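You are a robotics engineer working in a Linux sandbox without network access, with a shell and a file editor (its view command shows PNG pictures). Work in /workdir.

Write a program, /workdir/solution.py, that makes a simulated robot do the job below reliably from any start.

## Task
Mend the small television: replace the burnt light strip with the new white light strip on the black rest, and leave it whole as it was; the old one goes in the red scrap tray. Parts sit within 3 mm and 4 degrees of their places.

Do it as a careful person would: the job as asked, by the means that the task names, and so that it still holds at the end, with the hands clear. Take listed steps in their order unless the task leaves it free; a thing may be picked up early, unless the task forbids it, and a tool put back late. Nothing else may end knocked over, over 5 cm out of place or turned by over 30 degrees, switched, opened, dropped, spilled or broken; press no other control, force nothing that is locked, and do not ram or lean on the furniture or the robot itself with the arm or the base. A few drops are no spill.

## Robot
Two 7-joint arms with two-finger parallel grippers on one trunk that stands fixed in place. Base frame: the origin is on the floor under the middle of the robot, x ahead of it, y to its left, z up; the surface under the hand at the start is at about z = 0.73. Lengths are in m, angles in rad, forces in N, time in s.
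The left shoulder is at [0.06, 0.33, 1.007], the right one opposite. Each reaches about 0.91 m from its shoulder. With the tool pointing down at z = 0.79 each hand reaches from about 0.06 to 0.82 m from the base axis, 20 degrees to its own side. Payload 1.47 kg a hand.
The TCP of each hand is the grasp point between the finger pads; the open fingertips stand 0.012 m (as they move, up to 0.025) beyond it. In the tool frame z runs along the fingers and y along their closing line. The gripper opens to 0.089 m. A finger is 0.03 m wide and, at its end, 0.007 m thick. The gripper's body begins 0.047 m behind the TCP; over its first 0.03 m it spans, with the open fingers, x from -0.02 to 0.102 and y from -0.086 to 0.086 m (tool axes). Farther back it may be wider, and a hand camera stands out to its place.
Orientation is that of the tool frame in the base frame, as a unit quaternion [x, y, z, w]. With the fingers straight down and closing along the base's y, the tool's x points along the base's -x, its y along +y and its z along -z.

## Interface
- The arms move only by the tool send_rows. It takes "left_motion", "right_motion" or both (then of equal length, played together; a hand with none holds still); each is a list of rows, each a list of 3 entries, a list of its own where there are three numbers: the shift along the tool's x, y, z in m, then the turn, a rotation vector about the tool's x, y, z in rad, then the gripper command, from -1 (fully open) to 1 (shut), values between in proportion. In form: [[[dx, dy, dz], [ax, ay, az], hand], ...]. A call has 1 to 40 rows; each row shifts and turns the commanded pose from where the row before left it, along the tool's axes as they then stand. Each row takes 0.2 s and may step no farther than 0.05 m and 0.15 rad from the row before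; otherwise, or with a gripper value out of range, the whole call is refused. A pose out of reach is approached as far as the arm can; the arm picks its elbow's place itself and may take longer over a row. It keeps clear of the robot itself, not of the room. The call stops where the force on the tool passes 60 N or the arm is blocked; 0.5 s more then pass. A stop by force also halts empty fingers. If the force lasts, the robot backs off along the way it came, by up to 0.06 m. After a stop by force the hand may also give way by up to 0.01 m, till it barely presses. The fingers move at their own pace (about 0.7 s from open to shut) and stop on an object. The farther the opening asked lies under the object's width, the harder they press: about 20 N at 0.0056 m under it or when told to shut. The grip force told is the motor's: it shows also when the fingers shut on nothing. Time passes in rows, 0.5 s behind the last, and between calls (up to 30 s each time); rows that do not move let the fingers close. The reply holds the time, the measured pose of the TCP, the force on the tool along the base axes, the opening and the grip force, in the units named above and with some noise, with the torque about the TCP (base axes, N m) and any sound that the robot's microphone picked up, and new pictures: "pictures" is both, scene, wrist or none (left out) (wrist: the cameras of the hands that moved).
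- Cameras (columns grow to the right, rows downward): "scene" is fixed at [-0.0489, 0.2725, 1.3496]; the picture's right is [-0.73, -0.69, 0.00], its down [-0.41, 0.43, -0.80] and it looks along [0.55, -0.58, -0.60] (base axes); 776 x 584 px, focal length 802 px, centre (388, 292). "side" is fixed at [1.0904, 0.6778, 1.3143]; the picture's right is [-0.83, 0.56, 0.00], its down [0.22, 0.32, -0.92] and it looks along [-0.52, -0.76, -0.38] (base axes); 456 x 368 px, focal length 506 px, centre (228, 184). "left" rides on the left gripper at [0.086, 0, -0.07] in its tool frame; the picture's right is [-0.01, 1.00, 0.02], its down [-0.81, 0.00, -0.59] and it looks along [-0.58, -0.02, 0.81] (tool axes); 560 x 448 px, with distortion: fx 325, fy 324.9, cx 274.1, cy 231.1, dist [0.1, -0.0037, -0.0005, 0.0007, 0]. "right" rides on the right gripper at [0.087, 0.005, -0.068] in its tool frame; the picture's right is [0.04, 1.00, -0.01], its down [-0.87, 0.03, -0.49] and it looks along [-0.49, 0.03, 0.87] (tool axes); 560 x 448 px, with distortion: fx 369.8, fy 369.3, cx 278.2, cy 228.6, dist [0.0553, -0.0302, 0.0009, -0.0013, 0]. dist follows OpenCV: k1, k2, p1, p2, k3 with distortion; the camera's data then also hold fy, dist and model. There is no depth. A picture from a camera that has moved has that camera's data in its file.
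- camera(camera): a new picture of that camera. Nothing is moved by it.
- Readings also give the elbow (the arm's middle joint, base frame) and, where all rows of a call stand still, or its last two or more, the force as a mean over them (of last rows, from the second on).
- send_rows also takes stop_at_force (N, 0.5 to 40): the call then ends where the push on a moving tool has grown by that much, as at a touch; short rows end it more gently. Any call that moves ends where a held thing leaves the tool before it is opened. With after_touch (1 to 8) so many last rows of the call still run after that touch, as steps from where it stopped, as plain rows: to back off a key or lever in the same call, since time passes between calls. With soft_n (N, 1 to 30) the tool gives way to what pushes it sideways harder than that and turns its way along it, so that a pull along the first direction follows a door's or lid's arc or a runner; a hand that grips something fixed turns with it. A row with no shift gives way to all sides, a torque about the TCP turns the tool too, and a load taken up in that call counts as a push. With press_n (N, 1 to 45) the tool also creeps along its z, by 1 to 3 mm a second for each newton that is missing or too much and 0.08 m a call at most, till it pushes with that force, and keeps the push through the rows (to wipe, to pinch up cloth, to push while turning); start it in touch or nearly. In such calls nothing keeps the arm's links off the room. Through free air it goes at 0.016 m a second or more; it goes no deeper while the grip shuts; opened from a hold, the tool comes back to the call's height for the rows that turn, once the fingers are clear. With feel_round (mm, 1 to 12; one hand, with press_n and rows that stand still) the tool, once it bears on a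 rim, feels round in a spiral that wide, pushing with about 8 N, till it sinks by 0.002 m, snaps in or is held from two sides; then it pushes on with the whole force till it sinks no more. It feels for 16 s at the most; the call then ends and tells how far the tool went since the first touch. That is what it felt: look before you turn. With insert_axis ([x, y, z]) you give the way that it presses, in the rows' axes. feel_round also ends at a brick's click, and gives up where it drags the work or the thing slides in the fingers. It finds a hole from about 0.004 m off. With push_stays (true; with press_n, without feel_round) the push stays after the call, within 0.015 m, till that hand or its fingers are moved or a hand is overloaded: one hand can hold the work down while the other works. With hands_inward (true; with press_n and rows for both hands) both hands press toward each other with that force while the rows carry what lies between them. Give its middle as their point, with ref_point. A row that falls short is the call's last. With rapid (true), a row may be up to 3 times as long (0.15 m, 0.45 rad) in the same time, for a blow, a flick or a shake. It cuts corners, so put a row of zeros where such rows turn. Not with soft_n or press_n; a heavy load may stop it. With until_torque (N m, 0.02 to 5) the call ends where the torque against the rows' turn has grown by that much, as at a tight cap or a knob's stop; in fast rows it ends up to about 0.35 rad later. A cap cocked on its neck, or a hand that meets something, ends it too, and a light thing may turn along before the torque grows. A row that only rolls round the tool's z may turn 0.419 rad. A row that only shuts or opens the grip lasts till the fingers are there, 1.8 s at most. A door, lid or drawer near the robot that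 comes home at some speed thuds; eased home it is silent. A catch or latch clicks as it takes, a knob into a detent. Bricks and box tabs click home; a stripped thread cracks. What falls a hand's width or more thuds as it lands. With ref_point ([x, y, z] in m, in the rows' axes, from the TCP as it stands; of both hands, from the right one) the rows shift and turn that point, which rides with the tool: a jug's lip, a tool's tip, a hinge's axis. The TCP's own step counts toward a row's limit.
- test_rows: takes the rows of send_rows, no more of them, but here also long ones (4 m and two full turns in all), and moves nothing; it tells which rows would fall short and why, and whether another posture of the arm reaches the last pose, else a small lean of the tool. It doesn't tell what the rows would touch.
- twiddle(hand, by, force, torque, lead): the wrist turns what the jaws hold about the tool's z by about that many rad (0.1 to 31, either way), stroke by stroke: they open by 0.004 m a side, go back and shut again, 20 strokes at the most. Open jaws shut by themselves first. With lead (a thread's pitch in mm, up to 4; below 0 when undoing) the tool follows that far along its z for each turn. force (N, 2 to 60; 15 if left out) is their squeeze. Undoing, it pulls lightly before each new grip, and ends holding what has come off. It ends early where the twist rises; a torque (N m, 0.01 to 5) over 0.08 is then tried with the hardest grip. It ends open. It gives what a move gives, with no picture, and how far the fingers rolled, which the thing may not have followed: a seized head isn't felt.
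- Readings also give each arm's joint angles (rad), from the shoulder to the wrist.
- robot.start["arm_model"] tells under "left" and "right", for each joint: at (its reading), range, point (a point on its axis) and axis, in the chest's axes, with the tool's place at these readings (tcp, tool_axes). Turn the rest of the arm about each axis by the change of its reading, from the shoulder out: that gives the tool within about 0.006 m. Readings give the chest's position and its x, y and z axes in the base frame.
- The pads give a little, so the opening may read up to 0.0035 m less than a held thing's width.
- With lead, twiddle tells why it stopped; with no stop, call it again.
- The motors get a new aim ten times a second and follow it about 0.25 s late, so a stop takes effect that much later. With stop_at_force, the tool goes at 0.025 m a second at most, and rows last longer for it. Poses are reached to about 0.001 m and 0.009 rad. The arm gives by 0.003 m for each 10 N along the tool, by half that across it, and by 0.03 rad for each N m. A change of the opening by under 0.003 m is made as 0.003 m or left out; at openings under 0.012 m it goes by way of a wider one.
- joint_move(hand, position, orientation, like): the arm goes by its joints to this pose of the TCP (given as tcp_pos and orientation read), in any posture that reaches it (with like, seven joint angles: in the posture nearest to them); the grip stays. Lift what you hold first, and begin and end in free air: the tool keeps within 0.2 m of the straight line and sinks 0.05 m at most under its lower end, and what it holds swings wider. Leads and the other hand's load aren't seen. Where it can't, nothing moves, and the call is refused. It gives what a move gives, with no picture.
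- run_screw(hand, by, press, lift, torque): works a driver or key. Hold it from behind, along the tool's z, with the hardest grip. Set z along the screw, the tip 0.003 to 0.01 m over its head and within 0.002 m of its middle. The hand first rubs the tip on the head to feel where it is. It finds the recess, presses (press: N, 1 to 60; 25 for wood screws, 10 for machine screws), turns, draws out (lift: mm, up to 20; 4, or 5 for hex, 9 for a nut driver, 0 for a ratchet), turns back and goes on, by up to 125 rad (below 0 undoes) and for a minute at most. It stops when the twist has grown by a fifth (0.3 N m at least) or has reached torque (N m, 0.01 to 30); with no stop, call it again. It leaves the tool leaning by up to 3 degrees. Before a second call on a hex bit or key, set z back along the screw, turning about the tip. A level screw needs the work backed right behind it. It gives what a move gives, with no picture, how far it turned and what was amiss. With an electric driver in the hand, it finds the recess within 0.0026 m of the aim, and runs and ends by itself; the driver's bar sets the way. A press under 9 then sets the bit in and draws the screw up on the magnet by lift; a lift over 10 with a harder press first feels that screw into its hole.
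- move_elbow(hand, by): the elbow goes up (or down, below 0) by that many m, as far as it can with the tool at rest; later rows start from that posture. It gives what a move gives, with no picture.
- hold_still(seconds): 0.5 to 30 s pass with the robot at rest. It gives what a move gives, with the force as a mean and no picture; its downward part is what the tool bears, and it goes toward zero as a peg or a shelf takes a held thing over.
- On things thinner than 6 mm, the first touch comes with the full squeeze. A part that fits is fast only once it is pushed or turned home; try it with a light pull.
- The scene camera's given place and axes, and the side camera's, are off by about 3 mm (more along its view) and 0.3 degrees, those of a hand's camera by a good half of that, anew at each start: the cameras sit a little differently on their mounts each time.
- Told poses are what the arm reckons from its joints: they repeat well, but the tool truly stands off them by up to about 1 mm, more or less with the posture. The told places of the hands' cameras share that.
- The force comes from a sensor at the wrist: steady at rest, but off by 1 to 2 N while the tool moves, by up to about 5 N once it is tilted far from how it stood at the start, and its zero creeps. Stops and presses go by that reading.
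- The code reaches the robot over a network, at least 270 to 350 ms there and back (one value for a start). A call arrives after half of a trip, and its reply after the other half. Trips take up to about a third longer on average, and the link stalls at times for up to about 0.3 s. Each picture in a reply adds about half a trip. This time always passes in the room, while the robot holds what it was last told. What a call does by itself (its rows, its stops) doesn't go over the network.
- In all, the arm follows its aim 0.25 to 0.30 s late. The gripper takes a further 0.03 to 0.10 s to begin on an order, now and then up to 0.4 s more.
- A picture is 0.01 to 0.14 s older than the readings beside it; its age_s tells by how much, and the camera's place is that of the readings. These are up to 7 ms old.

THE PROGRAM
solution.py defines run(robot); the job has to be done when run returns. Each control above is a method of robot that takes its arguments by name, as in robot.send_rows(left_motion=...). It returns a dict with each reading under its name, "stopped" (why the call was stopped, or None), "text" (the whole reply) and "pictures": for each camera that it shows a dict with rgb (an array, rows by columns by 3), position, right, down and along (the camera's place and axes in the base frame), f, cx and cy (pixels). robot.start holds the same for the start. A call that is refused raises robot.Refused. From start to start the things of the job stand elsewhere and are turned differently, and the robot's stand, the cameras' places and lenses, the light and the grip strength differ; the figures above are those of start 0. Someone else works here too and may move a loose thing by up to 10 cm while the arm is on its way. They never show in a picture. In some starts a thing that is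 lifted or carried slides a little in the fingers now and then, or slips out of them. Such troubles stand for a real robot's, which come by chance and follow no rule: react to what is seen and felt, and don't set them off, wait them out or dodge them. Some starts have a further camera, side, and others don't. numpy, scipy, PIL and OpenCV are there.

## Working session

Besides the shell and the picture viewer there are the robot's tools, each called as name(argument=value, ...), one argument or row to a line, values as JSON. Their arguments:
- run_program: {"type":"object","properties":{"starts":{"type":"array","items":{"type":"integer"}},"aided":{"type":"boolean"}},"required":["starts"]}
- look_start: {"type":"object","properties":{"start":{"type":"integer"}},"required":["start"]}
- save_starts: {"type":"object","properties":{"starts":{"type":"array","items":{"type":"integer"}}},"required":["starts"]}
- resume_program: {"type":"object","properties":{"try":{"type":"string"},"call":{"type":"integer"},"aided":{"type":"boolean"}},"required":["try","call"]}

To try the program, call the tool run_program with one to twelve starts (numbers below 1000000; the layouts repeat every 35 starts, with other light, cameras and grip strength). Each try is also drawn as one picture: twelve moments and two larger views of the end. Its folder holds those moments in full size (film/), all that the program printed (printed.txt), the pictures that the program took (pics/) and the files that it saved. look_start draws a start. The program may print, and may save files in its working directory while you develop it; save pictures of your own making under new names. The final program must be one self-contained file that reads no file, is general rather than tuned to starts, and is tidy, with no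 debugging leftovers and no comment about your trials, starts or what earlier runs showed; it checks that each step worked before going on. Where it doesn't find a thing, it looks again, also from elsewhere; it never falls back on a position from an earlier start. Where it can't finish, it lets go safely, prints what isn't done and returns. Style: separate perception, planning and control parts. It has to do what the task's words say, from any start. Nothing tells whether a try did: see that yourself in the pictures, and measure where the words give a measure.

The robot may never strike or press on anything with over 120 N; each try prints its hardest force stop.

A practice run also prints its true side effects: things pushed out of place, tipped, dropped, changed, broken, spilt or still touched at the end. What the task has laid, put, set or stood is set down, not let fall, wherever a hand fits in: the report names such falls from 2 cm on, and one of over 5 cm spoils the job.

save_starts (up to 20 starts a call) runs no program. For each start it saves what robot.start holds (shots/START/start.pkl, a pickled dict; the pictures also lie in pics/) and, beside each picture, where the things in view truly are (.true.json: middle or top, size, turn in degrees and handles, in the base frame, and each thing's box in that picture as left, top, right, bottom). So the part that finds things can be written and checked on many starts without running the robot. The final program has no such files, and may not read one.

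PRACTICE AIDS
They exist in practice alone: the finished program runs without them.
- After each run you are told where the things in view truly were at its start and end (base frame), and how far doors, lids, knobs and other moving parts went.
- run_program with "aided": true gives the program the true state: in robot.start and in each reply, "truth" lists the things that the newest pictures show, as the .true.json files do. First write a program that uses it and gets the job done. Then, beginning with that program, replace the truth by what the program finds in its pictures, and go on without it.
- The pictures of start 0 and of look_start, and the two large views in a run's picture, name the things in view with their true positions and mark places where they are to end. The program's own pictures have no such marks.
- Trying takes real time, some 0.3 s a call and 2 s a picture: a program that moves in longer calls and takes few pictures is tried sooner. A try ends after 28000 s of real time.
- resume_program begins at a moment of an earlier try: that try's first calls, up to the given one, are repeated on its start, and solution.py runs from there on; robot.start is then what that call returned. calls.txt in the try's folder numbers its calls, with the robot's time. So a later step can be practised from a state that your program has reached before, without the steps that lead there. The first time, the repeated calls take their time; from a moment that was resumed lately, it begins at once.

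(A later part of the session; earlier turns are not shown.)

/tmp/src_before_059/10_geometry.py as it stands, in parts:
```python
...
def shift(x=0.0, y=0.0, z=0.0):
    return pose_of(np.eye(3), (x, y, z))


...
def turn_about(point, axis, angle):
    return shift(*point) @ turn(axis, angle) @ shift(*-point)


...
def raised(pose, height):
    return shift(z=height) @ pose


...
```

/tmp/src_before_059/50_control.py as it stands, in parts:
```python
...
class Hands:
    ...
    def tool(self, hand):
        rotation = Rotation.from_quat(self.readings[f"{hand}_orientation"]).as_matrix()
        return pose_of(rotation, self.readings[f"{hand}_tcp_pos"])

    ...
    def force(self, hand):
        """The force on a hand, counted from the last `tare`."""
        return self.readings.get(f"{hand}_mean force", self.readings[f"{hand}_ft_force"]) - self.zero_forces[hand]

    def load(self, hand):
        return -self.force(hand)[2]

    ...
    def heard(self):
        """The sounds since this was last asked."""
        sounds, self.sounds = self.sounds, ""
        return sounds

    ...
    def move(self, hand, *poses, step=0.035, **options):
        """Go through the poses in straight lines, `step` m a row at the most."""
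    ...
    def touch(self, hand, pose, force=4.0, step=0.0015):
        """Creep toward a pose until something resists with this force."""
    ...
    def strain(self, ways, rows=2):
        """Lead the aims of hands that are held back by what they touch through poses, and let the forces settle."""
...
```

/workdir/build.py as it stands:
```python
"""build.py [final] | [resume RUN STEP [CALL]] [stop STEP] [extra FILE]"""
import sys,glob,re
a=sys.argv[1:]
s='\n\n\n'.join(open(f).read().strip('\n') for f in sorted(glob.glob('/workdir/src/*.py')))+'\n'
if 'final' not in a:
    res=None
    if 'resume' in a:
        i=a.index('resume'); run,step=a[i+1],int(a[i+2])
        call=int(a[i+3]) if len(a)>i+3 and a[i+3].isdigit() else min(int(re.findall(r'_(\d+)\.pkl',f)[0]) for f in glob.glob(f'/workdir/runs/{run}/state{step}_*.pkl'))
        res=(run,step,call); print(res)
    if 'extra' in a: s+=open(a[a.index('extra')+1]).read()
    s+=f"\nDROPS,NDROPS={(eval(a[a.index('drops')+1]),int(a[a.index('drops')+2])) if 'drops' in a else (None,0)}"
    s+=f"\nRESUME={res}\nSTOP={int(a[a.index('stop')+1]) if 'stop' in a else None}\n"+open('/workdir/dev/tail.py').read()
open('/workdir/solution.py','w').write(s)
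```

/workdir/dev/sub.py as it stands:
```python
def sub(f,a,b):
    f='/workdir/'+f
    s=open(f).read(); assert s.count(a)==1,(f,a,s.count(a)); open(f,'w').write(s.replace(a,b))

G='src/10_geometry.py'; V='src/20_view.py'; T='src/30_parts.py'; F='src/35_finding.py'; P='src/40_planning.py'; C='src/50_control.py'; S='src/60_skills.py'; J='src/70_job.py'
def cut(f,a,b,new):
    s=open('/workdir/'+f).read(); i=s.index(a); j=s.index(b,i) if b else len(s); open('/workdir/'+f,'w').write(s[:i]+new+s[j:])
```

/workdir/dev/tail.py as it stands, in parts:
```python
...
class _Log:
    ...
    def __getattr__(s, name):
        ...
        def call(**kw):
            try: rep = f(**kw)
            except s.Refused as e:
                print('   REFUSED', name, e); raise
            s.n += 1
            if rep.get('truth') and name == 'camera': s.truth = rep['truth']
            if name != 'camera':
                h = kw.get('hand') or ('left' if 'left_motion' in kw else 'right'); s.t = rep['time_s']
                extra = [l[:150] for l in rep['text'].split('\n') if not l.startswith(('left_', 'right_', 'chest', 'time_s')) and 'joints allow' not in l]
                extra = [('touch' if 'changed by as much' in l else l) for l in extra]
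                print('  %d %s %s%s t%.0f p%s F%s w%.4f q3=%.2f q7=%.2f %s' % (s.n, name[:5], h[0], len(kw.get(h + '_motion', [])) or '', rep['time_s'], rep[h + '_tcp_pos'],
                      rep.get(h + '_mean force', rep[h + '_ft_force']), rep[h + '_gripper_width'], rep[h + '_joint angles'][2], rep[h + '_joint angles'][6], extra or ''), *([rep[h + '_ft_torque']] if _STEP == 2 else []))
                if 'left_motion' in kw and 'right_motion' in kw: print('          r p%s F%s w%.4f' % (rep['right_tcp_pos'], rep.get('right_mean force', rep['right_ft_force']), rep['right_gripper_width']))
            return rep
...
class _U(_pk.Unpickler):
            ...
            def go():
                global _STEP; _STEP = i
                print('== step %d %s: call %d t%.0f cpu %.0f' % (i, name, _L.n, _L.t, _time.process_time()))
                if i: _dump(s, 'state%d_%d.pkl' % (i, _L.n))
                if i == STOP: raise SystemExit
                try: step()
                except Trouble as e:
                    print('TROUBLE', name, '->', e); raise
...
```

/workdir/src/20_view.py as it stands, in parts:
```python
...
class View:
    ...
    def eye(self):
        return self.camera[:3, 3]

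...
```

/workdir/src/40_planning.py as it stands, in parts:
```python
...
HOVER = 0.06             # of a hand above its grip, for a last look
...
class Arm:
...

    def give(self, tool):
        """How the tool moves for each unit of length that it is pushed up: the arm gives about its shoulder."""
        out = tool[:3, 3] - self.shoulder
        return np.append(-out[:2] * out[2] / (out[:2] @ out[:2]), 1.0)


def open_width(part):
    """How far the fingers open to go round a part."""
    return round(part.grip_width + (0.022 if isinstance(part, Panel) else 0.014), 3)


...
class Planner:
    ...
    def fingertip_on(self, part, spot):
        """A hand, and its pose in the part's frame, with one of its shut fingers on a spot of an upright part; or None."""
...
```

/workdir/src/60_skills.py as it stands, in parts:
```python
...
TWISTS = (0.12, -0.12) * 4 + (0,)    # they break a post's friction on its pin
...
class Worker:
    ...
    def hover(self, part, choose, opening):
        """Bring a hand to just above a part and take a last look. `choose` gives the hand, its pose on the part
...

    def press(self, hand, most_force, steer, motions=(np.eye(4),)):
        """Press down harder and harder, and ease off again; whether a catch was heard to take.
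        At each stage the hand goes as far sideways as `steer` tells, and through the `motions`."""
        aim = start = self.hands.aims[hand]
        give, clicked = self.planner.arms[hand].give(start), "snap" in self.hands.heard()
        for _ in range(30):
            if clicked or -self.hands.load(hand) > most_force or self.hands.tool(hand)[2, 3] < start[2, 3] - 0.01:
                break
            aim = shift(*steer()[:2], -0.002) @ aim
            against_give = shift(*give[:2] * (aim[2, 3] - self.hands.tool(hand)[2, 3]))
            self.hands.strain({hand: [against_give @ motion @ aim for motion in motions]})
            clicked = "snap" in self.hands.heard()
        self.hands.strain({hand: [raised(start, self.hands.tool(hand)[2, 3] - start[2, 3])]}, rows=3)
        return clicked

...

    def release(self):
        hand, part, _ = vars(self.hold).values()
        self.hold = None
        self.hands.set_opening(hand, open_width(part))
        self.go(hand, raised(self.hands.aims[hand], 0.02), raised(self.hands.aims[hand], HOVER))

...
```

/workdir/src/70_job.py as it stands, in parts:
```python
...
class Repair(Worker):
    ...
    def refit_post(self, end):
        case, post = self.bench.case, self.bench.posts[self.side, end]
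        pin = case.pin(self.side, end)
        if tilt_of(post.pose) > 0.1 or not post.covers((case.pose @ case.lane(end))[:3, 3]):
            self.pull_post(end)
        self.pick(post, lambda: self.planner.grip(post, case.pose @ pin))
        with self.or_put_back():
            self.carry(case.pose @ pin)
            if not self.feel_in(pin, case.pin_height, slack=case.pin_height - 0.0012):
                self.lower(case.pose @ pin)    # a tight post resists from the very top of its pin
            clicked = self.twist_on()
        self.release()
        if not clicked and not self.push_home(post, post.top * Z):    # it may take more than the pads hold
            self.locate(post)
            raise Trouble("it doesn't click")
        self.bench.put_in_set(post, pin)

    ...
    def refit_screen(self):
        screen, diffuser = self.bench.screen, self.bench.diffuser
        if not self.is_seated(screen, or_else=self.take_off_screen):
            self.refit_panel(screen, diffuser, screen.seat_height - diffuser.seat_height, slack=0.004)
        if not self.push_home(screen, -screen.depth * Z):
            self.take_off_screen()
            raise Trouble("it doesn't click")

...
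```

```bash
cd /workdir && grep -v "short post" runs/059_start734/log.txt | awk '/== step 11/{exit} {print}' | grep -vE "send_ [lr](1|2|3|9|10|11|12) t" | cut -c1-190
```

```text
== step 9 press on the first post: call 145 t0 cpu 1
  147 joint r t313 p[0.612, 0.1147, 0.8628] F[0.3, 0.0, 0.0] w0.0304 q3=0.04 q7=-1.10 
  149 look right
     saw case [0.6298 0.0318 0.76  ] [12.7 -0.  -0. ] size 1.0501 n83 1.00 moved [ 0.1 -0.5  0. ] ERR [ 0.8 -2.2 -0.9] 0.7
     saw post [0.6123 0.1136 0.7323] [12.5 -0.  -0. ] size 1.0501 n38 1.00 moved [ 0.2 -0.8 -0. ] ERR [ 0.3 -2.4 -1. ] -0.5
  151 send_ r13 t320 p[0.6127, 0.1142, 0.7619] F[0.2, -0.2, -0.1] w0.0304 q3=0.04 q7=-1.10 
  153 send_ r6 t323 p[0.58, 0.0683, 0.777] F[0.1, 0.0, 0.0] w0.0144 q3=0.02 q7=-1.14 
  159 send_ r21 t338 p[0.5815, 0.0703, 0.7703] F[-0.47, 0.04, 3.52] w0.0144 q3=0.04 q7=-1.12 
  160 send_ r21 t343 p[0.5808, 0.07, 0.7698] F[0.8, 0.4, 4.12] w0.0144 q3=0.04 q7=-1.12 
  161 send_ r21 t348 p[0.5811, 0.0706, 0.7691] F[-0.45, -1.13, 7.36] w0.0144 q3=0.03 q7=-1.13 
  162 send_ r21 t353 p[0.5812, 0.0701, 0.7688] F[0.34, -0.14, 7.81] w0.0144 q3=0.05 q7=-1.12 
  163 send_ r21 t358 p[0.5808, 0.0698, 0.767] F[-0.4, 0.48, 7.67] w0.0144 q3=0.04 q7=-1.12 
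  164 send_ r21 t363 p[0.5805, 0.0696, 0.765] F[0.5, 0.89, 8.3] w0.0140 q3=0.04 q7=-1.13 
  165 send_ r21 t369 p[0.5808, 0.0696, 0.7642] F[-0.22, -0.39, 10.14] w0.0140 q3=0.04 q7=-1.13 
  166 send_ r21 t374 p[0.5807, 0.0696, 0.764] F[-0.62, -1.26, 11.65] w0.0140 q3=0.03 q7=-1.12 
  167 send_ r21 t379 p[0.5806, 0.0692, 0.7629] F[0.46, -0.58, 12.56] w0.0140 q3=0.03 q7=-1.13 
  168 send_ r21 t384 p[0.5804, 0.0692, 0.7619] F[-0.04, -1.08, 13.52] w0.0140 q3=0.03 q7=-1.13 
  169 send_ r21 t389 p[0.5802, 0.0686, 0.7604] F[0.77, 0.52, 14.25] w0.0140 q3=0.03 q7=-1.14 
  170 send_ r6 t391 p[0.5824, 0.0703, 0.7621] F[-1.02, -1.2, 3.74] w0.0140 q3=0.03 q7=-1.14 
  175 look right
     saw case [0.6299 0.0326 0.76  ] [12.7 -0.  -0. ] size 1.0501 n152 0.99 moved [ 0.   0.8 -0.1] ERR [ 0.9 -1.4 -1. ] 0.7
     saw post [0.5821 0.0705 0.741 ] [12.6  0.  -0. ] size 1.0501 n38 1.00 moved [ 0.1  0.7 -0. ] ERR [ 1.1 -2.5 -1.4] -20.4
  177 send_ r15 t404 p[0.5866, 0.0714, 0.7856] F[0.2, 0.1, 1.6] w0.0000 q3=0.04 q7=-1.12 ['touch']
  178 send_ r5 t406 p[0.5847, 0.0716, 0.7853] F[0.23, 0.08, 3.03] w0.0000 q3=0.04 q7=-1.11 
  179 send_ r5 t408 p[0.5858, 0.0713, 0.7849] F[0.09, 0.18, 5.21] w0.0000 q3=0.04 q7=-1.12 
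  180 send_ r5 t410 p[0.585, 0.0713, 0.7845] F[0.08, 0.46, 6.57] w0.0000 q3=0.04 q7=-1.12 
  181 send_ r5 t412 p[0.5856, 0.0714, 0.7841] F[0.08, 0.23, 8.49] w0.0000 q3=0.04 q7=-1.12 
  182 send_ r5 t414 p[0.5862, 0.0713, 0.7836] F[0.67, 0.54, 10.58] w0.0000 q3=0.04 q7=-1.12 
  183 send_ r5 t416 p[0.5858, 0.0717, 0.7834] F[0.89, 1.28, 11.72] w0.0000 q3=0.04 q7=-1.12 
  184 send_ r5 t418 p[0.5855, 0.0719, 0.783] F[0.91, 1.42, 13.64] w0.0000 q3=0.04 q7=-1.12 
  185 send_ r5 t420 p[0.5863, 0.071, 0.783] F[1.46, 1.81, 15.74] w0.0000 q3=0.04 q7=-1.12 
  186 send_ r5 t422 p[0.5862, 0.0707, 0.7829] F[1.95, 1.54, 16.86] w0.0000 q3=0.04 q7=-1.12 
  187 send_ r5 t424 p[0.5857, 0.0719, 0.7819] F[2.24, 1.69, 18.63] w0.0000 q3=0.04 q7=-1.11 
  188 send_ r5 t425 p[0.5852, 0.0715, 0.781] F[2.17, 1.48, 20.22] w0.0000 q3=0.04 q7=-1.11 
  189 send_ r5 t427 p[0.5849, 0.0717, 0.7807] F[2.4, 1.86, 22.48] w0.0000 q3=0.04 q7=-1.11 
  190 send_ r5 t429 p[0.5859, 0.072, 0.7803] F[3.17, 3.05, 22.99] w0.0000 q3=0.04 q7=-1.11 
  191 send_ r5 t431 p[0.5866, 0.0714, 0.78] F[4.04, 3.28, 24.61] w0.0000 q3=0.04 q7=-1.11 
  192 send_ r5 t433 p[0.5871, 0.0713, 0.7802] F[5.09, 3.16, 26.47] w0.0000 q3=0.04 q7=-1.11 
  193 send_ r5 t435 p[0.5839, 0.0708, 0.7791] F[0.74, 0.75, 31.47] w0.0004 q3=0.05 q7=-1.11 ['heard: snap', 'stops so far: 1, the hardest at 60 N', 'stopped in row 4 (right hand): the force 
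  194 send_ r6 t437 p[0.5857, 0.0715, 0.7789] F[-1.61, -0.46, 3.49] w0.0000 q3=0.05 q7=-1.11 ['stops so far: 1, the hardest at 60 N']
== step 10 press on the second post: call 195 t438 cpu 1
  197 send_ r4 t443 p[0.6495, -0.0486, 0.8215] F[0.2, 0.1, -0.2] w0.0289 q3=0.05 q7=-1.33 ['stops so far: 1, the hardest at 60 N']
  198 look right
     saw case [0.6291 0.0326 0.7597] [12.7 -0.  -0. ] size 1.0501 n122 1.00 moved [-0.8  0.  -0.2] ERR [ 0.1 -1.4 -1.2] 0.7
     saw post [ 0.6489 -0.0493  0.7325] [13. -0.  0.] size 1.0501 n38 1.00 moved [ 0.  -0.3 -0. ] ERR [ 0.9 -2.3 -0.9] 1.0
  200 send_ r13 t449 p[0.6493, -0.0499, 0.762] F[0.2, 0.1, -0.2] w0.0289 q3=0.05 q7=-1.33 ['stops so far: 1, the hardest at 60 N']
  202 send_ r6 t453 p[0.6007, -0.0232, 0.7775] F[0.1, 0.0, 0.0] w0.0144 q3=0.04 q7=-1.25 ['stops so far: 1, the hardest at 60 N']
  232 send_ r21 t504 p[0.6007, -0.0229, 0.7698] F[-0.62, 0.02, 3.83] w0.0144 q3=0.07 q7=-1.23 ['stops so far: 1, the hardest at 60 N']
  233 send_ r21 t509 p[0.6005, -0.0232, 0.7694] F[-0.06, 0.41, 4.55] w0.0144 q3=0.07 q7=-1.24 ['stops so far: 1, the hardest at 60 N']
  234 send_ r21 t514 p[0.6006, -0.0229, 0.7688] F[1.17, 0.49, 6.53] w0.0144 q3=0.06 q7=-1.25 ['stops so far: 1, the hardest at 60 N']
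  235 send_ r21 t519 p[0.6008, -0.0224, 0.7687] F[1.13, 0.37, 9.0] w0.0144 q3=0.08 q7=-1.23 ['stops so far: 1, the hardest at 60 N']
  236 send_ r21 t524 p[0.6009, -0.0225, 0.7685] F[0.29, -0.11, 10.86] w0.0144 q3=0.07 q7=-1.24 ['stops so far: 1, the hardest at 60 N']
  237 send_ r21 t530 p[0.6001, -0.0234, 0.7647] F[1.37, 1.27, 7.67] w0.0140 q3=0.07 q7=-1.24 ['stops so far: 1, the hardest at 60 N']
  238 send_ r21 t535 p[0.6014, -0.0228, 0.7642] F[0.21, -0.22, 10.8] w0.0140 q3=0.06 q7=-1.25 ['stops so far: 1, the hardest at 60 N']
  239 send_ r21 t540 p[0.6011, -0.0231, 0.7635] F[-0.83, -0.68, 12.42] w0.0140 q3=0.08 q7=-1.24 ['stops so far: 1, the hardest at 60 N']
  240 send_ r21 t545 p[0.601, -0.0231, 0.7624] F[-0.35, 0.22, 13.07] w0.0140 q3=0.07 q7=-1.24 ['stops so far: 1, the hardest at 60 N']
  241 send_ r21 t550 p[0.601, -0.0226, 0.7609] F[-0.64, -0.66, 14.52] w0.0140 q3=0.06 q7=-1.24 ['stops so far: 1, the hardest at 60 N']
  242 send_ r21 t555 p[0.601, -0.0227, 0.7605] F[0.03, 0.08, 15.4] w0.0140 q3=0.08 q7=-1.23 ['stops so far: 1, the hardest at 60 N']
  243 send_ r21 t560 p[0.6011, -0.0226, 0.7605] F[0.11, 0.32, 17.68] w0.0140 q3=0.08 q7=-1.23 ['stops so far: 1, the hardest at 60 N']
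  244 send_ r21 t566 p[0.6011, -0.0226, 0.7605] F[0.45, 0.71, 19.77] w0.0140 q3=0.07 q7=-1.23 ['stops so far: 1, the hardest at 60 N']
  245 send_ r21 t571 p[0.6013, -0.0225, 0.7604] F[-1.29, -0.09, 23.17] w0.0140 q3=0.07 q7=-1.24 ['stops so far: 1, the hardest at 60 N']
  246 send_ r21 t576 p[0.6012, -0.0226, 0.7602] F[-0.85, -0.32, 25.45] w0.0140 q3=0.06 q7=-1.24 ['stops so far: 1, the hardest at 60 N']
  247 send_ r6 t578 p[0.6013, -0.0225, 0.7615] F[-0.25, 0.04, 2.65] w0.0140 q3=0.06 q7=-1.24 ['stops so far: 1, the hardest at 60 N']
  252 look right
     saw case [0.6295 0.0325 0.7598] [12.7 -0.  -0. ] size 1.0501 n137 1.00 moved [ 0.4 -0.1  0.1] ERR [ 0.5 -1.5 -1.1] 0.7
     MISSED post [ 0.6006 -0.021   0.7407] [12.6 -0.1  0.1] size 1.0501 n12 0.25 moved [-0.1  1.3  0. ] ERR [  2.6 -14.    8.3] -89.4
     MISSED post [ 0.5993 -0.0133  0.7325] [12.6 -0.   0. ] size 1.0501 n25 0.57 moved [ 0. -0.  0.] ERR [ 1.3 -6.3  0.2] -89.4
  254 joint r t591 p[0.5736, 0.0029, 0.9412] F[0.2, 0.4, -0.9] w0.0000 q3=-0.03 q7=0.27 ['stops so far: 1, the hardest at 60 N']
  255 look right
     saw case [0.6288 0.0332 0.759 ] [12.7 -0.  -0. ] size 1.0501 n215 0.97 moved [-0.7  0.7 -0.8] ERR [-0.2 -0.8 -1.9] 0.7
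  256 send_ r4 t594 p[0.5424, -0.0382, 0.817] F[0.1, 0.5, -0.7] w0.0000 q3=-0.05 q7=0.29 ['stops so far: 1, the hardest at 60 N']
  257 look right
  259 joint r t600 p[0.6033, -0.0079, 0.8672] F[0.1, 0.7, -0.7] w0.0000 q3=0.04 q7=-2.01 ['stops so far: 1, the hardest at 60 N']
  261 look right
TROUBLE press on the second post -> no hand can get at the post
Couldn't press on the second post: no hand can get at the post.
  264 joint r t610 p[0.3584, -0.2998, 1.059] F[0.2, 0.0, -0.2] w0.0000 q3=0.00 q7=-1.57 ['stops so far: 1, the hardest at 60 N']
== step 10 press on the second post: call 264 t610 cpu 5
  266 joint r t619 p[0.5921, 0.0044, 0.8662] F[0.6, 0.6, 0.0] w0.0289 q3=0.03 q7=-1.18 ['stops so far: 1, the hardest at 60 N']
  271 send_ r14 t630 p[0.6464, -0.0625, 0.7696] F[0.1, 0.4, -0.7] w0.0144 q3=0.72 q7=-2.01 ['stops so far: 1, the hardest at 60 N']
  276 joint r t641 p[0.5724, 0.0031, 0.9403] F[0.0, 0.0, -0.8] w0.0293 q3=0.07 q7=0.30 ['stops so far: 1, the hardest at 60 N']
  277 look right
     saw case [0.6288 0.0329 0.759 ] [12.7 -0.  -0. ] size 1.0501 n215 1.00 moved [ 0.  -0.3 -0. ] ERR [-0.2 -1.1 -2. ] 0.7
  278 send_ r4 t645 p[0.5852, -0.0555, 0.8171] F[0.1, 0.4, -0.8] w0.0293 q3=-0.17 q7=0.76 ['stops so far: 1, the hardest at 60 N']
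  279 look right
  281 joint r t650 p[0.6443, -0.0476, 0.8678] F[0.1, 0.0, -0.6] w0.0293 q3=0.00 q7=1.51 ['stops so far: 1, the hardest at 60 N']
  283 look right
  284 send_ r14 t656 p[0.6468, -0.0502, 0.8232] F[0.0, 0.1, -0.4] w0.0293 q3=0.04 q7=0.47 ['stops so far: 1, the hardest at 60 N']
  285 look right
     saw case [0.6278 0.034  0.7596] [12.7 -0.  -0. ] size 1.0501 n135 1.00 moved [-1.   1.1  0.7] ERR [-1.2 -0.  -1.3] 0.7
     saw post [ 0.6459 -0.0511  0.7333] [89.6 -0.   0. ] size 1.0501 n38 1.00 moved [-0.5 -0.7 -0. ] ERR [-0.1 -1.1 -0. ] -72.4
  289 send_ r21 t669 p[0.6452, -0.051, 0.767] F[0.28, -0.12, -0.37] w0.0140 q3=0.04 q7=0.48 ['stops so far: 1, the hardest at 60 N']
  290 send_ r21 t674 p[0.6454, -0.0511, 0.7682] F[0.34, -0.12, -0.42] w0.0140 q3=0.04 q7=0.48 ['stops so far: 1, the hardest at 60 N']
  292 send_ r13 t681 p[0.6467, -0.0481, 0.7623] F[0.1, -0.2, 0.2] w0.0140 q3=-0.22 q7=1.69 ['stops so far: 1, the hardest at 60 N', 'touch']
  295 look right
     saw post [ 0.6469 -0.0477  0.7323] [12.7 -0.  -0. ] size 1.0501 n38 1.00 moved [ 0.7  0.3 -0. ] ERR [-0.1  0.3 -1. ] -71.3
  296 look right
     saw case [0.6289 0.0351 0.7599] [12.7 -0.  -0. ] size 1.0501 n83 1.00 moved [1.1 1.1 0.3] ERR [-0.1  1.1 -1. ] 0.7
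  297 look right
     saw case [0.6289 0.0351 0.76  ] [12.7 -0.  -0. ] size 1.0501 n83 1.00 moved [0. 0. 0.] ERR [-0.1  1.1 -1. ] 0.7
     saw post [ 0.647  -0.0476  0.7324] [12.6 -0.  -0. ] size 1.0501 n38 1.00 moved [ 0.   0.1 -0. ] ERR [ 0.   0.4 -0.9] -71.4
  301 send_ r6 t694 p[0.6004, -0.0208, 0.7773] F[0.1, -0.3, -0.2] w0.0140 q3=-0.21 q7=1.75 ['stops so far: 1, the hardest at 60 N']
  310 send_ r21 t712 p[0.5986, -0.0205, 0.77] F[0.81, 0.13, 2.82] w0.0140 q3=-0.21 q7=1.75 ['stops so far: 1, the hardest at 60 N']
  311 send_ r21 t718 p[0.5988, -0.0202, 0.7696] F[0.18, -0.18, 4.17] w0.0140 q3=-0.21 q7=1.75 ['stops so far: 1, the hardest at 60 N']
  312 send_ r21 t723 p[0.5993, -0.0204, 0.7687] F[0.18, -0.17, 6.45] w0.0140 q3=-0.21 q7=1.75 ['stops so far: 1, the hardest at 60 N']
  313 send_ r21 t728 p[0.5993, -0.0206, 0.7685] F[1.04, -0.61, 8.96] w0.0140 q3=-0.21 q7=1.75 ['stops so far: 1, the hardest at 60 N']
  314 send_ r21 t733 p[0.5995, -0.0205, 0.7683] F[1.55, 0.6, 9.97] w0.0144 q3=-0.21 q7=1.75 ['stops so far: 1, the hardest at 60 N']
  315 send_ r21 t738 p[0.5998, -0.0206, 0.7666] F[1.35, 0.57, 9.83] w0.0144 q3=-0.21 q7=1.75 ['stops so far: 1, the hardest at 60 N']
  316 send_ r21 t743 p[0.6002, -0.0202, 0.7655] F[0.52, 0.18, 10.98] w0.0144 q3=-0.21 q7=1.75 ['stops so far: 1, the hardest at 60 N']
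  317 send_ r21 t748 p[0.6002, -0.0199, 0.7641] F[-0.38, -0.22, 12.83] w0.0140 q3=-0.21 q7=1.75 ['stops so far: 1, the hardest at 60 N']
  318 send_ r21 t754 p[0.6001, -0.0204, 0.7631] F[-0.87, -0.2, 14.25] w0.0140 q3=-0.21 q7=1.75 ['stops so far: 1, the hardest at 60 N']
  319 send_ r21 t759 p[0.5996, -0.0201, 0.7611] F[1.39, -0.12, 13.31] w0.0140 q3=-0.21 q7=1.75 ['stops so far: 1, the hardest at 60 N']
  320 send_ r21 t764 p[0.5999, -0.0203, 0.7607] F[0.5, 0.45, 16.13] w0.0140 q3=-0.21 q7=1.74 ['stops so far: 1, the hardest at 60 N']
  321 send_ r21 t769 p[0.6002, -0.0199, 0.7606] F[-0.31, -0.19, 18.96] w0.0140 q3=-0.21 q7=1.74 ['stops so far: 1, the hardest at 60 N']
  322 send_ r21 t774 p[0.6001, -0.0201, 0.7606] F[-0.02, 0.26, 20.12] w0.0140 q3=-0.21 q7=1.75 ['stops so far: 1, the hardest at 60 N']
  323 send_ r21 t780 p[0.6001, -0.0202, 0.7606] F[0.21, 0.55, 22.45] w0.0140 q3=-0.21 q7=1.74 ['stops so far: 1, the hardest at 60 N']
  324 send_ r21 t785 p[0.6003, -0.0199, 0.7605] F[0.06, 0.71, 24.67] w0.0140 q3=-0.21 q7=1.74 ['stops so far: 1, the hardest at 60 N']
  325 send_ r21 t790 p[0.6003, -0.0198, 0.7605] F[0.86, -0.16, 26.94] w0.0140 q3=-0.21 q7=1.75 ['stops so far: 1, the hardest at 60 N']
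  326 send_ r21 t795 p[0.6005, -0.0196, 0.7603] F[0.84, 0.75, 29.09] w0.0140 q3=-0.21 q7=1.74 ['stops so far: 1, the hardest at 60 N']
  327 send_ r21 t800 p[0.6005, -0.0195, 0.7602] F[-0.73, -1.02, 32.66] w0.0140 q3=-0.22 q7=1.74 ['stops so far: 1, the hardest at 60 N']
  328 send_ r6 t802 p[0.5992, -0.0206, 0.7616] F[0.75, 0.83, 2.8] w0.0140 q3=-0.22 q7=1.74 ['stops so far: 1, the hardest at 60 N']
  333 look right
     saw case [0.6292 0.0351 0.76  ] [12.8 -0.  -0. ] size 1.0501 n143 0.98 moved [ 0.3 -0.   0. ] ERR [ 0.2  1.1 -1. ] 0.8
     saw post [ 0.5989 -0.0196  0.7409] [12.8 -0.  -0.1] size 1.0501 n37 0.96 moved [ 0.5  0.6 -0. ] ERR [ 0.9  1.4 -1.4] -73.2
  335 send_ r15 t814 p[0.5961, -0.0203, 0.7857] F[0.2, -0.1, 1.2] w0.0000 q3=-0.22 q7=1.75 ['stops so far: 1, the hardest at 60 N', 'touch']
  336 send_ r5 t816 p[0.5949, -0.0207, 0.7853] F[0.24, 0.07, 3.21] w0.0000 q3=-0.22 q7=1.75 ['stops so far: 1, the hardest at 60 N']
  337 send_ r5 t818 p[0.5951, -0.0205, 0.7848] F[-0.01, 0.02, 5.36] w0.0000 q3=-0.22 q7=1.75 ['stops so far: 1, the hardest at 60 N']
  338 send_ r5 t819 p[0.5956, -0.0198, 0.7843] F[0.05, 0.13, 6.81] w0.0000 q3=-0.22 q7=1.75 ['stops so far: 1, the hardest at 60 N']
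  339 send_ r5 t821 p[0.596, -0.0205, 0.7841] F[-0.16, 0.04, 9.08] w0.0000 q3=-0.22 q7=1.75 ['stops so far: 1, the hardest at 60 N']
  340 send_ r5 t823 p[0.5949, -0.0203, 0.7833] F[-0.62, 0.14, 11.08] w0.0000 q3=-0.22 q7=1.75 ['stops so far: 1, the hardest at 60 N']
  341 send_ r5 t825 p[0.5958, -0.0202, 0.7831] F[-1.23, 0.08, 13.02] w0.0000 q3=-0.22 q7=1.75 ['stops so far: 1, the hardest at 60 N']
  342 send_ r5 t827 p[0.5944, -0.0194, 0.7827] F[-1.7, 0.5, 15.2] w0.0000 q3=-0.22 q7=1.75 ['stops so far: 1, the hardest at 60 N']
  343 send_ r5 t829 p[0.5953, -0.0194, 0.7825] F[-2.02, 0.85, 17.11] w0.0000 q3=-0.22 q7=1.75 ['stops so far: 1, the hardest at 60 N']
  344 send_ r5 t831 p[0.596, -0.02, 0.7821] F[-0.98, 0.78, 18.55] w0.0000 q3=-0.22 q7=1.75 ['stops so far: 1, the hardest at 60 N']
  345 send_ r5 t833 p[0.5962, -0.0197, 0.7816] F[-1.06, 0.7, 20.85] w0.0000 q3=-0.22 q7=1.75 ['stops so far: 1, the hardest at 60 N']
  346 send_ r5 t835 p[0.5953, -0.0209, 0.7815] F[-2.08, 0.86, 23.07] w0.0000 q3=-0.22 q7=1.75 ['stops so far: 1, the hardest at 60 N']
  347 send_ r5 t837 p[0.5944, -0.0195, 0.7804] F[-2.8, 0.66, 25.16] w0.0000 q3=-0.22 q7=1.75 ['stops so far: 1, the hardest at 60 N']
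  348 send_ r5 t839 p[0.5967, -0.0218, 0.7777] F[-0.96, -0.1, 23.99] w0.0000 q3=-0.22 q7=1.75 ['heard: snap', 'stops so far: 1, the hardest at 60 N']
  349 send_ r6 t841 p[0.5962, -0.0204, 0.7787] F[0.38, -0.88, 2.4] w0.0000 q3=-0.22 q7=1.75 ['stops so far: 1, the hardest at 60 N']
```

```bash
cd /workdir && awk '/== step 10/{f=1} f' runs/048_start89/log.txt | head -40 | cut -c1-170; grep -n "DROP\|pop\|snap" runs/048_start89/log.txt runs/048_start76/log.txt | cut -c1-200
```

```text
== step 10 press on the second post: call 164 t355 cpu 32
  165 send_ l4 t357 p[0.71, 0.0518, 0.8391] F[0.6, 0.3, 0.4] w0.0283 q3=-0.02 q7=2.26 
  166 look left
     saw case [0.6847 0.1303 0.7769] [17.3 -0.   0. ] size 1.0282 n97 1.00 moved [-0.7  0.1 -0.1] ERR [ 0.7 -1.7 -1.6] 0.3
     saw post [0.7085 0.0518 0.7501] [16.9 -0.   0. ] size 1.0282 n38 1.00 moved [-0.   0.1 -0. ] ERR [ 0.5 -2.2 -1.5] -0.1
  167 send_ l2 t359 p[0.7084, 0.0517, 0.7968] F[0.1, 0.1, 0.2] w0.0283 q3=-0.02 q7=2.26 
  168 send_ l13 t362 p[0.7086, 0.0515, 0.7775] F[-0.2, 0.2, 0.0] w0.0283 q3=-0.02 q7=2.26 
  169 send_ l2 t364 p[0.7087, 0.0515, 0.7777] F[0.03, 0.15, 0.13] w0.0143 q3=-0.02 q7=2.26 
  170 send_ l6 t366 p[0.6607, 0.0741, 0.7926] F[0.5, -0.2, -0.1] w0.0143 q3=0.01 q7=2.28 
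  171 send_ l1 t367 p[0.6611, 0.0744, 0.7902] F[0.2, -0.1, -0.1] w0.0143 q3=0.01 q7=2.28 
  172 send_ l11 t370 p[0.6618, 0.0739, 0.7848] F[0.0, -0.1, 1.2] w0.0143 q3=0.00 q7=2.28 ['touch']
     short post 5.0
  173 send_ l21 t375 p[0.6614, 0.0742, 0.7841] F[-0.35, 0.45, 3.58] w0.0143 q3=-0.02 q7=2.27 
  174 send_ l21 t380 p[0.6615, 0.0743, 0.7837] F[0.02, -0.34, 4.41] w0.0143 q3=-0.01 q7=2.27 
  175 send_ l21 t385 p[0.6614, 0.0744, 0.7809] F[-1.1, 0.81, 4.09] w0.0140 q3=0.00 q7=2.28 
  176 send_ l21 t390 p[0.6612, 0.0741, 0.78] F[1.13, 0.4, 4.76] w0.0140 q3=-0.02 q7=2.27 
  177 send_ l21 t395 p[0.6612, 0.0738, 0.7787] F[0.32, 0.58, 6.02] w0.0140 q3=-0.01 q7=2.27 
  178 send_ l21 t400 p[0.6618, 0.0735, 0.7788] F[-1.21, 1.41, 9.46] w0.0140 q3=-0.00 q7=2.28 
  179 send_ l21 t405 p[0.6618, 0.0735, 0.7788] F[0.3, -0.12, 10.5] w0.0140 q3=-0.02 q7=2.26 
  180 send_ l21 t410 p[0.6622, 0.0734, 0.7787] F[-1.56, 0.56, 13.58] w0.0140 q3=-0.01 q7=2.27 
  181 send_ l21 t415 p[0.6626, 0.0735, 0.7788] F[-1.63, 1.49, 16.36] w0.0140 q3=0.00 q7=2.27 
  182 send_ l21 t421 p[0.6626, 0.0735, 0.7788] F[-1.48, 1.05, 17.95] w0.0140 q3=-0.02 q7=2.25 
  183 send_ l21 t426 p[0.6625, 0.0735, 0.7787] F[-0.23, 0.78, 19.81] w0.0140 q3=-0.01 q7=2.26 
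  184 send_ l21 t431 p[0.6626, 0.0733, 0.7787] F[-0.96, 0.89, 22.38] w0.0140 q3=-0.01 q7=2.27 
  185 send_ l21 t436 p[0.6629, 0.0733, 0.7786] F[-1.79, 1.08, 25.07] w0.0140 q3=-0.00 q7=2.27 
  186 send_ l21 t441 p[0.6629, 0.0733, 0.7787] F[-0.49, 0.89, 26.61] w0.0140 q3=-0.03 q7=2.26 
  187 send_ l21 t446 p[0.6635, 0.0732, 0.7786] F[-2.24, 1.68, 30.05] w0.0140 q3=-0.02 q7=2.26 
  188 send_ l21 t451 p[0.6633, 0.0732, 0.7786] F[-0.84, 1.66, 31.78] w0.0140 q3=-0.01 q7=2.27 
  189 send_ l21 t456 p[0.6634, 0.0732, 0.7786] F[-1.12, 0.97, 33.59] w0.0140 q3=0.00 q7=2.27 
  190 send_ l21 t462 p[0.6633, 0.0732, 0.7786] F[0.33, 1.04, 35.36] w0.0140 q3=-0.02 q7=2.25 
  191 send_ l21 t467 p[0.6641, 0.0729, 0.7784] F[0.6, 0.35, 37.54] w0.0140 q3=-0.01 q7=2.26 
  192 send_ l6 t469 p[0.6601, 0.0744, 0.7789] F[0.18, -0.11, 3.02] w0.0140 q3=-0.01 q7=2.27 
  193 send_ l21 t474 p[0.6602, 0.0747, 0.7835] F[-0.01, 0.05, 0.57] w0.0140 q3=0.00 q7=2.27 
  194 send_ l6 t476 p[0.7077, 0.0521, 0.7924] F[0.1, -0.1, 0.1] w0.0140 q3=-0.01 q7=2.27 
  195 send_ l1 t477 p[0.708, 0.0514, 0.7927] F[0.0, -0.1, -0.2] w0.0140 q3=-0.01 q7=2.27 
  196 send_ l14 t481 p[0.7087, 0.0519, 0.7774] F[0.3, 0.0, 0.5] w0.0140 q3=-0.00 q7=2.26 ['touch']
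     short post -0.6
  197 send_ l2 t482 p[0.7087, 0.0519, 0.7773] F[0.21, 0.1, 0.09] w0.0280 q3=-0.00 q7=2.26 
  198 send_ l3 t484 p[0.7082, 0.0519, 0.8369] F[0.0, 0.2, 0.4] w0.0280 q3=-0.01 q7=2.26 
  199 look left
runs/048_start89/log.txt:46:  27 send_ l5 t66 p[0.5842, 0.2351, 0.8301] F[2.81, 0.2, 0.24] w0.0140 q3=0.01 q7=0.50 ['heard: pop'] [-0.26, -0.35, 0.11]
runs/048_start89/log.txt:120:  85 send_ l21 t191 p[0.6316, 0.1665, 0.7853] F[0.12, -0.07, 2.84] w0.0143 q3=0.04 q7=-0.98 ['heard: pop']
runs/048_start89/log.txt:139:  98 send_ l21 t217 p[0.6597, 0.0788, 0.786] F[0.13, 0.15, 2.78] w0.0143 q3=0.06 q7=-0.85 ['heard: pop']
runs/048_start89/log.txt:230:  161 send_ l21 t350 p[0.6355, 0.1623, 0.7798] F[0.22, 0.3, 6.52] w0.0143 q3=-0.02 q7=2.15 ['heard: snap']
runs/048_start89/log.txt:296:  215 send_ l21 t529 p[0.6593, 0.0749, 0.7799] F[-0.06, -0.13, 4.45] w0.0140 q3=-0.01 q7=1.50 ['heard: snap']
runs/048_start89/log.txt:413:  304 send_ l5 t691 p[0.6895, 0.1318, 0.8174] F[-7.5, 2.55, 40.5] w0.0000 q3=0.07 q7=2.22 ['heard: snap']
runs/048_start76/log.txt:34:  20 send_ l5 t50 p[0.3847, -0.0733, 0.7576] F[-1.64, 0.04, 0.33] w0.0000 q3=-0.08 q7=-2.19 ['heard: pop'] [0.02, 0.05, 0.02]
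runs/048_start76/log.txt:142:  104 send_ l21 t246 p[0.4444, 0.0953, 0.7693] F[-0.73, 0.47, 2.78] w0.0144 q3=0.03 q7=-0.97 ['heard: pop']
runs/048_start76/log.txt:163:  119 send_ l21 t274 p[0.4486, 0.0018, 0.7704] F[0.1, -0.28, 1.51] w0.0144 q3=0.03 q7=-0.82 ['heard: pop']
runs/048_start76/log.txt:251:  179 send_ l21 t404 p[0.4455, 0.0911, 0.7637] F[0.79, -0.7, 4.27] w0.0144 q3=-0.02 q7=2.15 ['heard: snap']
runs/048_start76/log.txt:373:  273 send_ r21 t618 p[0.446, -0.0013, 0.761] F[-0.03, 0.2, 9.56] w0.0140 q3=0.08 q7=-0.08 ['heard: snap']
runs/048_start76/log.txt:455:  337 send_ l5 t737 p[0.4858, 0.0462, 0.8008] F[-3.77, 2.54, 13.49] w0.0000 q3=0.00 q7=-0.95 ['heard: snap']
```

```bash
cd /workdir && cat > /tmp/e.py <<'E'
exec(open('/workdir/dev/sub.py').read())
cut(S,"    def press(self","    def release(",'''    def press(self, hand, most_force, most_depth, pliancy, motions=(np.eye(4),)):
        """Press down harder and harder, and ease off again; whether a catch was heard to take. At each stage the hand
        goes through the `motions`, and gives way by `pliancy` for each newton that pushes it sideways."""
        aim = start = self.hands.aims[hand]
        give, clicked = self.planner.arms[hand].give(start), "snap" in self.hands.heard()
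        for _ in range(30):
            if clicked or -self.hands.load(hand) > most_force or self.hands.tool(hand)[2, 3] < start[2, 3] - most_depth:
                break
            aim = shift(*pliancy * self.hands.force(hand)[:2], -0.002) @ aim
            against_give = shift(*give * (aim[2, 3] - self.hands.tool(hand)[2, 3]))
            self.hands.strain({hand: [against_give @ motion @ aim for motion in motions]})
            clicked = "snap" in self.hands.heard()
        self.hands.strain({hand: [raised(start, self.hands.tool(hand)[2, 3] - start[2, 3])]}, rows=3)
        return clicked

    def twist_on(self):
        """Work the held post onto its pin; whether it clicked. If the pads slide on it, it is left resting lightly there."""
        hand, post, _ = vars(self.hold).values()
        start, twists = self.hands.aims[hand], [turn_about(post.pose[:3, 3], Z, angle) for angle in TWISTS]
        if self.press(hand, 30.0, 0.0055, 0.0003, twists):
            return True
        self.go(hand, start, step=0.002)
        self.hands.touch(hand, raised(start, -0.012), force=2.5)
        return False

    def push_home(self, part, spot, most_force, pliancy=0.0):
        """Press on a spot of a part with a fingertip; whether it clicked."""
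        hand, pose = self.hover(part, lambda: self.planner.fingertip_on(part, spot), 0.0)
        target = part.pose @ pose
        self.go(hand, raised(target, 0.014))
        self.hands.touch(hand, raised(target, -0.008))
        clicked = self.press(hand, most_force, 0.01, pliancy)
        self.hands.move(hand, raised(target, HOVER))
        return clicked

''')
cut(P,"    def give(self","\n\ndef open_width",'''    def give(self, tool):
        """How far the tool strays in x and y for each unit that it is pushed up: the arm gives about its shoulder."""
        out = tool[:3, 3] - self.shoulder
        return -out[:2] * out[2] / (out[:2] @ out[:2])
''')
sub(J,'''        if not clicked and not self.push_home(post, post.top * Z):    # it may take more than the pads hold
''','''        # A fingertip presses harder than the pads hold; it keeps the post upright by going against any sideways push.
        if not clicked and not self.push_home(post, post.top * Z, 40.0, pliancy=-0.0003):
''')
sub(J,"self.push_home(screen, -screen.depth * Z)","self.push_home(screen, -screen.depth * Z, 55.0)")
E
python /tmp/e.py && sed -i "s/'chest', 'time_s'))/'chest', 'time_s', 'stops so far'))/" dev/tail.py && python build.py resume 053_start734 9 145 stop 11
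```

```text
('053_start734', 9, 145)
```

resume_program(
  try="053_start734",
  call=145,
  aided=true,
)

```text
start 734: the program ran to its end; ended at 612 s after 147 calls; force stops 0; side effects: none; picture: runs/060_start734/film.png
truly, at the start (base frame, m): small television case middle [0.63, 0.034, 0.741], turned -77.0 degrees; white light strip middle [0.451, 0.074, 0.738], turned 101.0 degrees; silver-framed screen middle [0.63, 0.034, 0.77], turned -77.0 degrees; scrap top [0.545, -0.265, 0.725], turned -79.0 degrees; red scrap tray middle [0.545, -0.265, 0.732], turned -79.0 degrees; black rest middle [0.449, 0.063, 0.727], turned -73.0 degrees
truly, at the end (base frame, m): small television case middle [0.629, 0.034, 0.741], turned -78.0 degrees; white light strip middle [0.667, 0.043, 0.738], turned -78.0 degrees; white light strip middle [0.59, 0.026, 0.738], turned 102.0 degrees; white diffuser panel middle [0.563, 0.325, 0.76], turned -3.0 degrees; silver-framed screen middle [0.564, 0.325, 0.736], turned -3.0 degrees; blue support post middle [0.657, 0.088, 0.745], turned -78.0 degrees; blue support post middle [0.678, -0.003, 0.745], turned -78.0 degrees; blue support post middle [0.58, 0.071, 0.745], turned -56.0 degrees; burnt light strip middle [0.545, -0.265, 0.73], turned -79.0 degrees; scrap top [0.546, -0.265, 0.725], turned -79.0 degrees; red scrap tray middle [0.546, -0.265, 0.732], turned -79.0 degrees
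Couldn't press on the second post: it doesn't click.
Couldn't press on the second post: no hand can stand the post up again.
Couldn't press on the second post: no hand can stand the post up again.
Couldn't press on the second post: no hand can stand the post up again.
Couldn't press on the second post: no hand can stand the post up again.
Couldn't press on the second post: no hand can stand the post up again.
Couldn't press on the second post: no hand can stand the post up again.
Couldn't press on the second post: no hand can stand the post up again.
Not done: press on the second post; put back the diffuser; put back the screen
END call 292 t612 cpu 7
```

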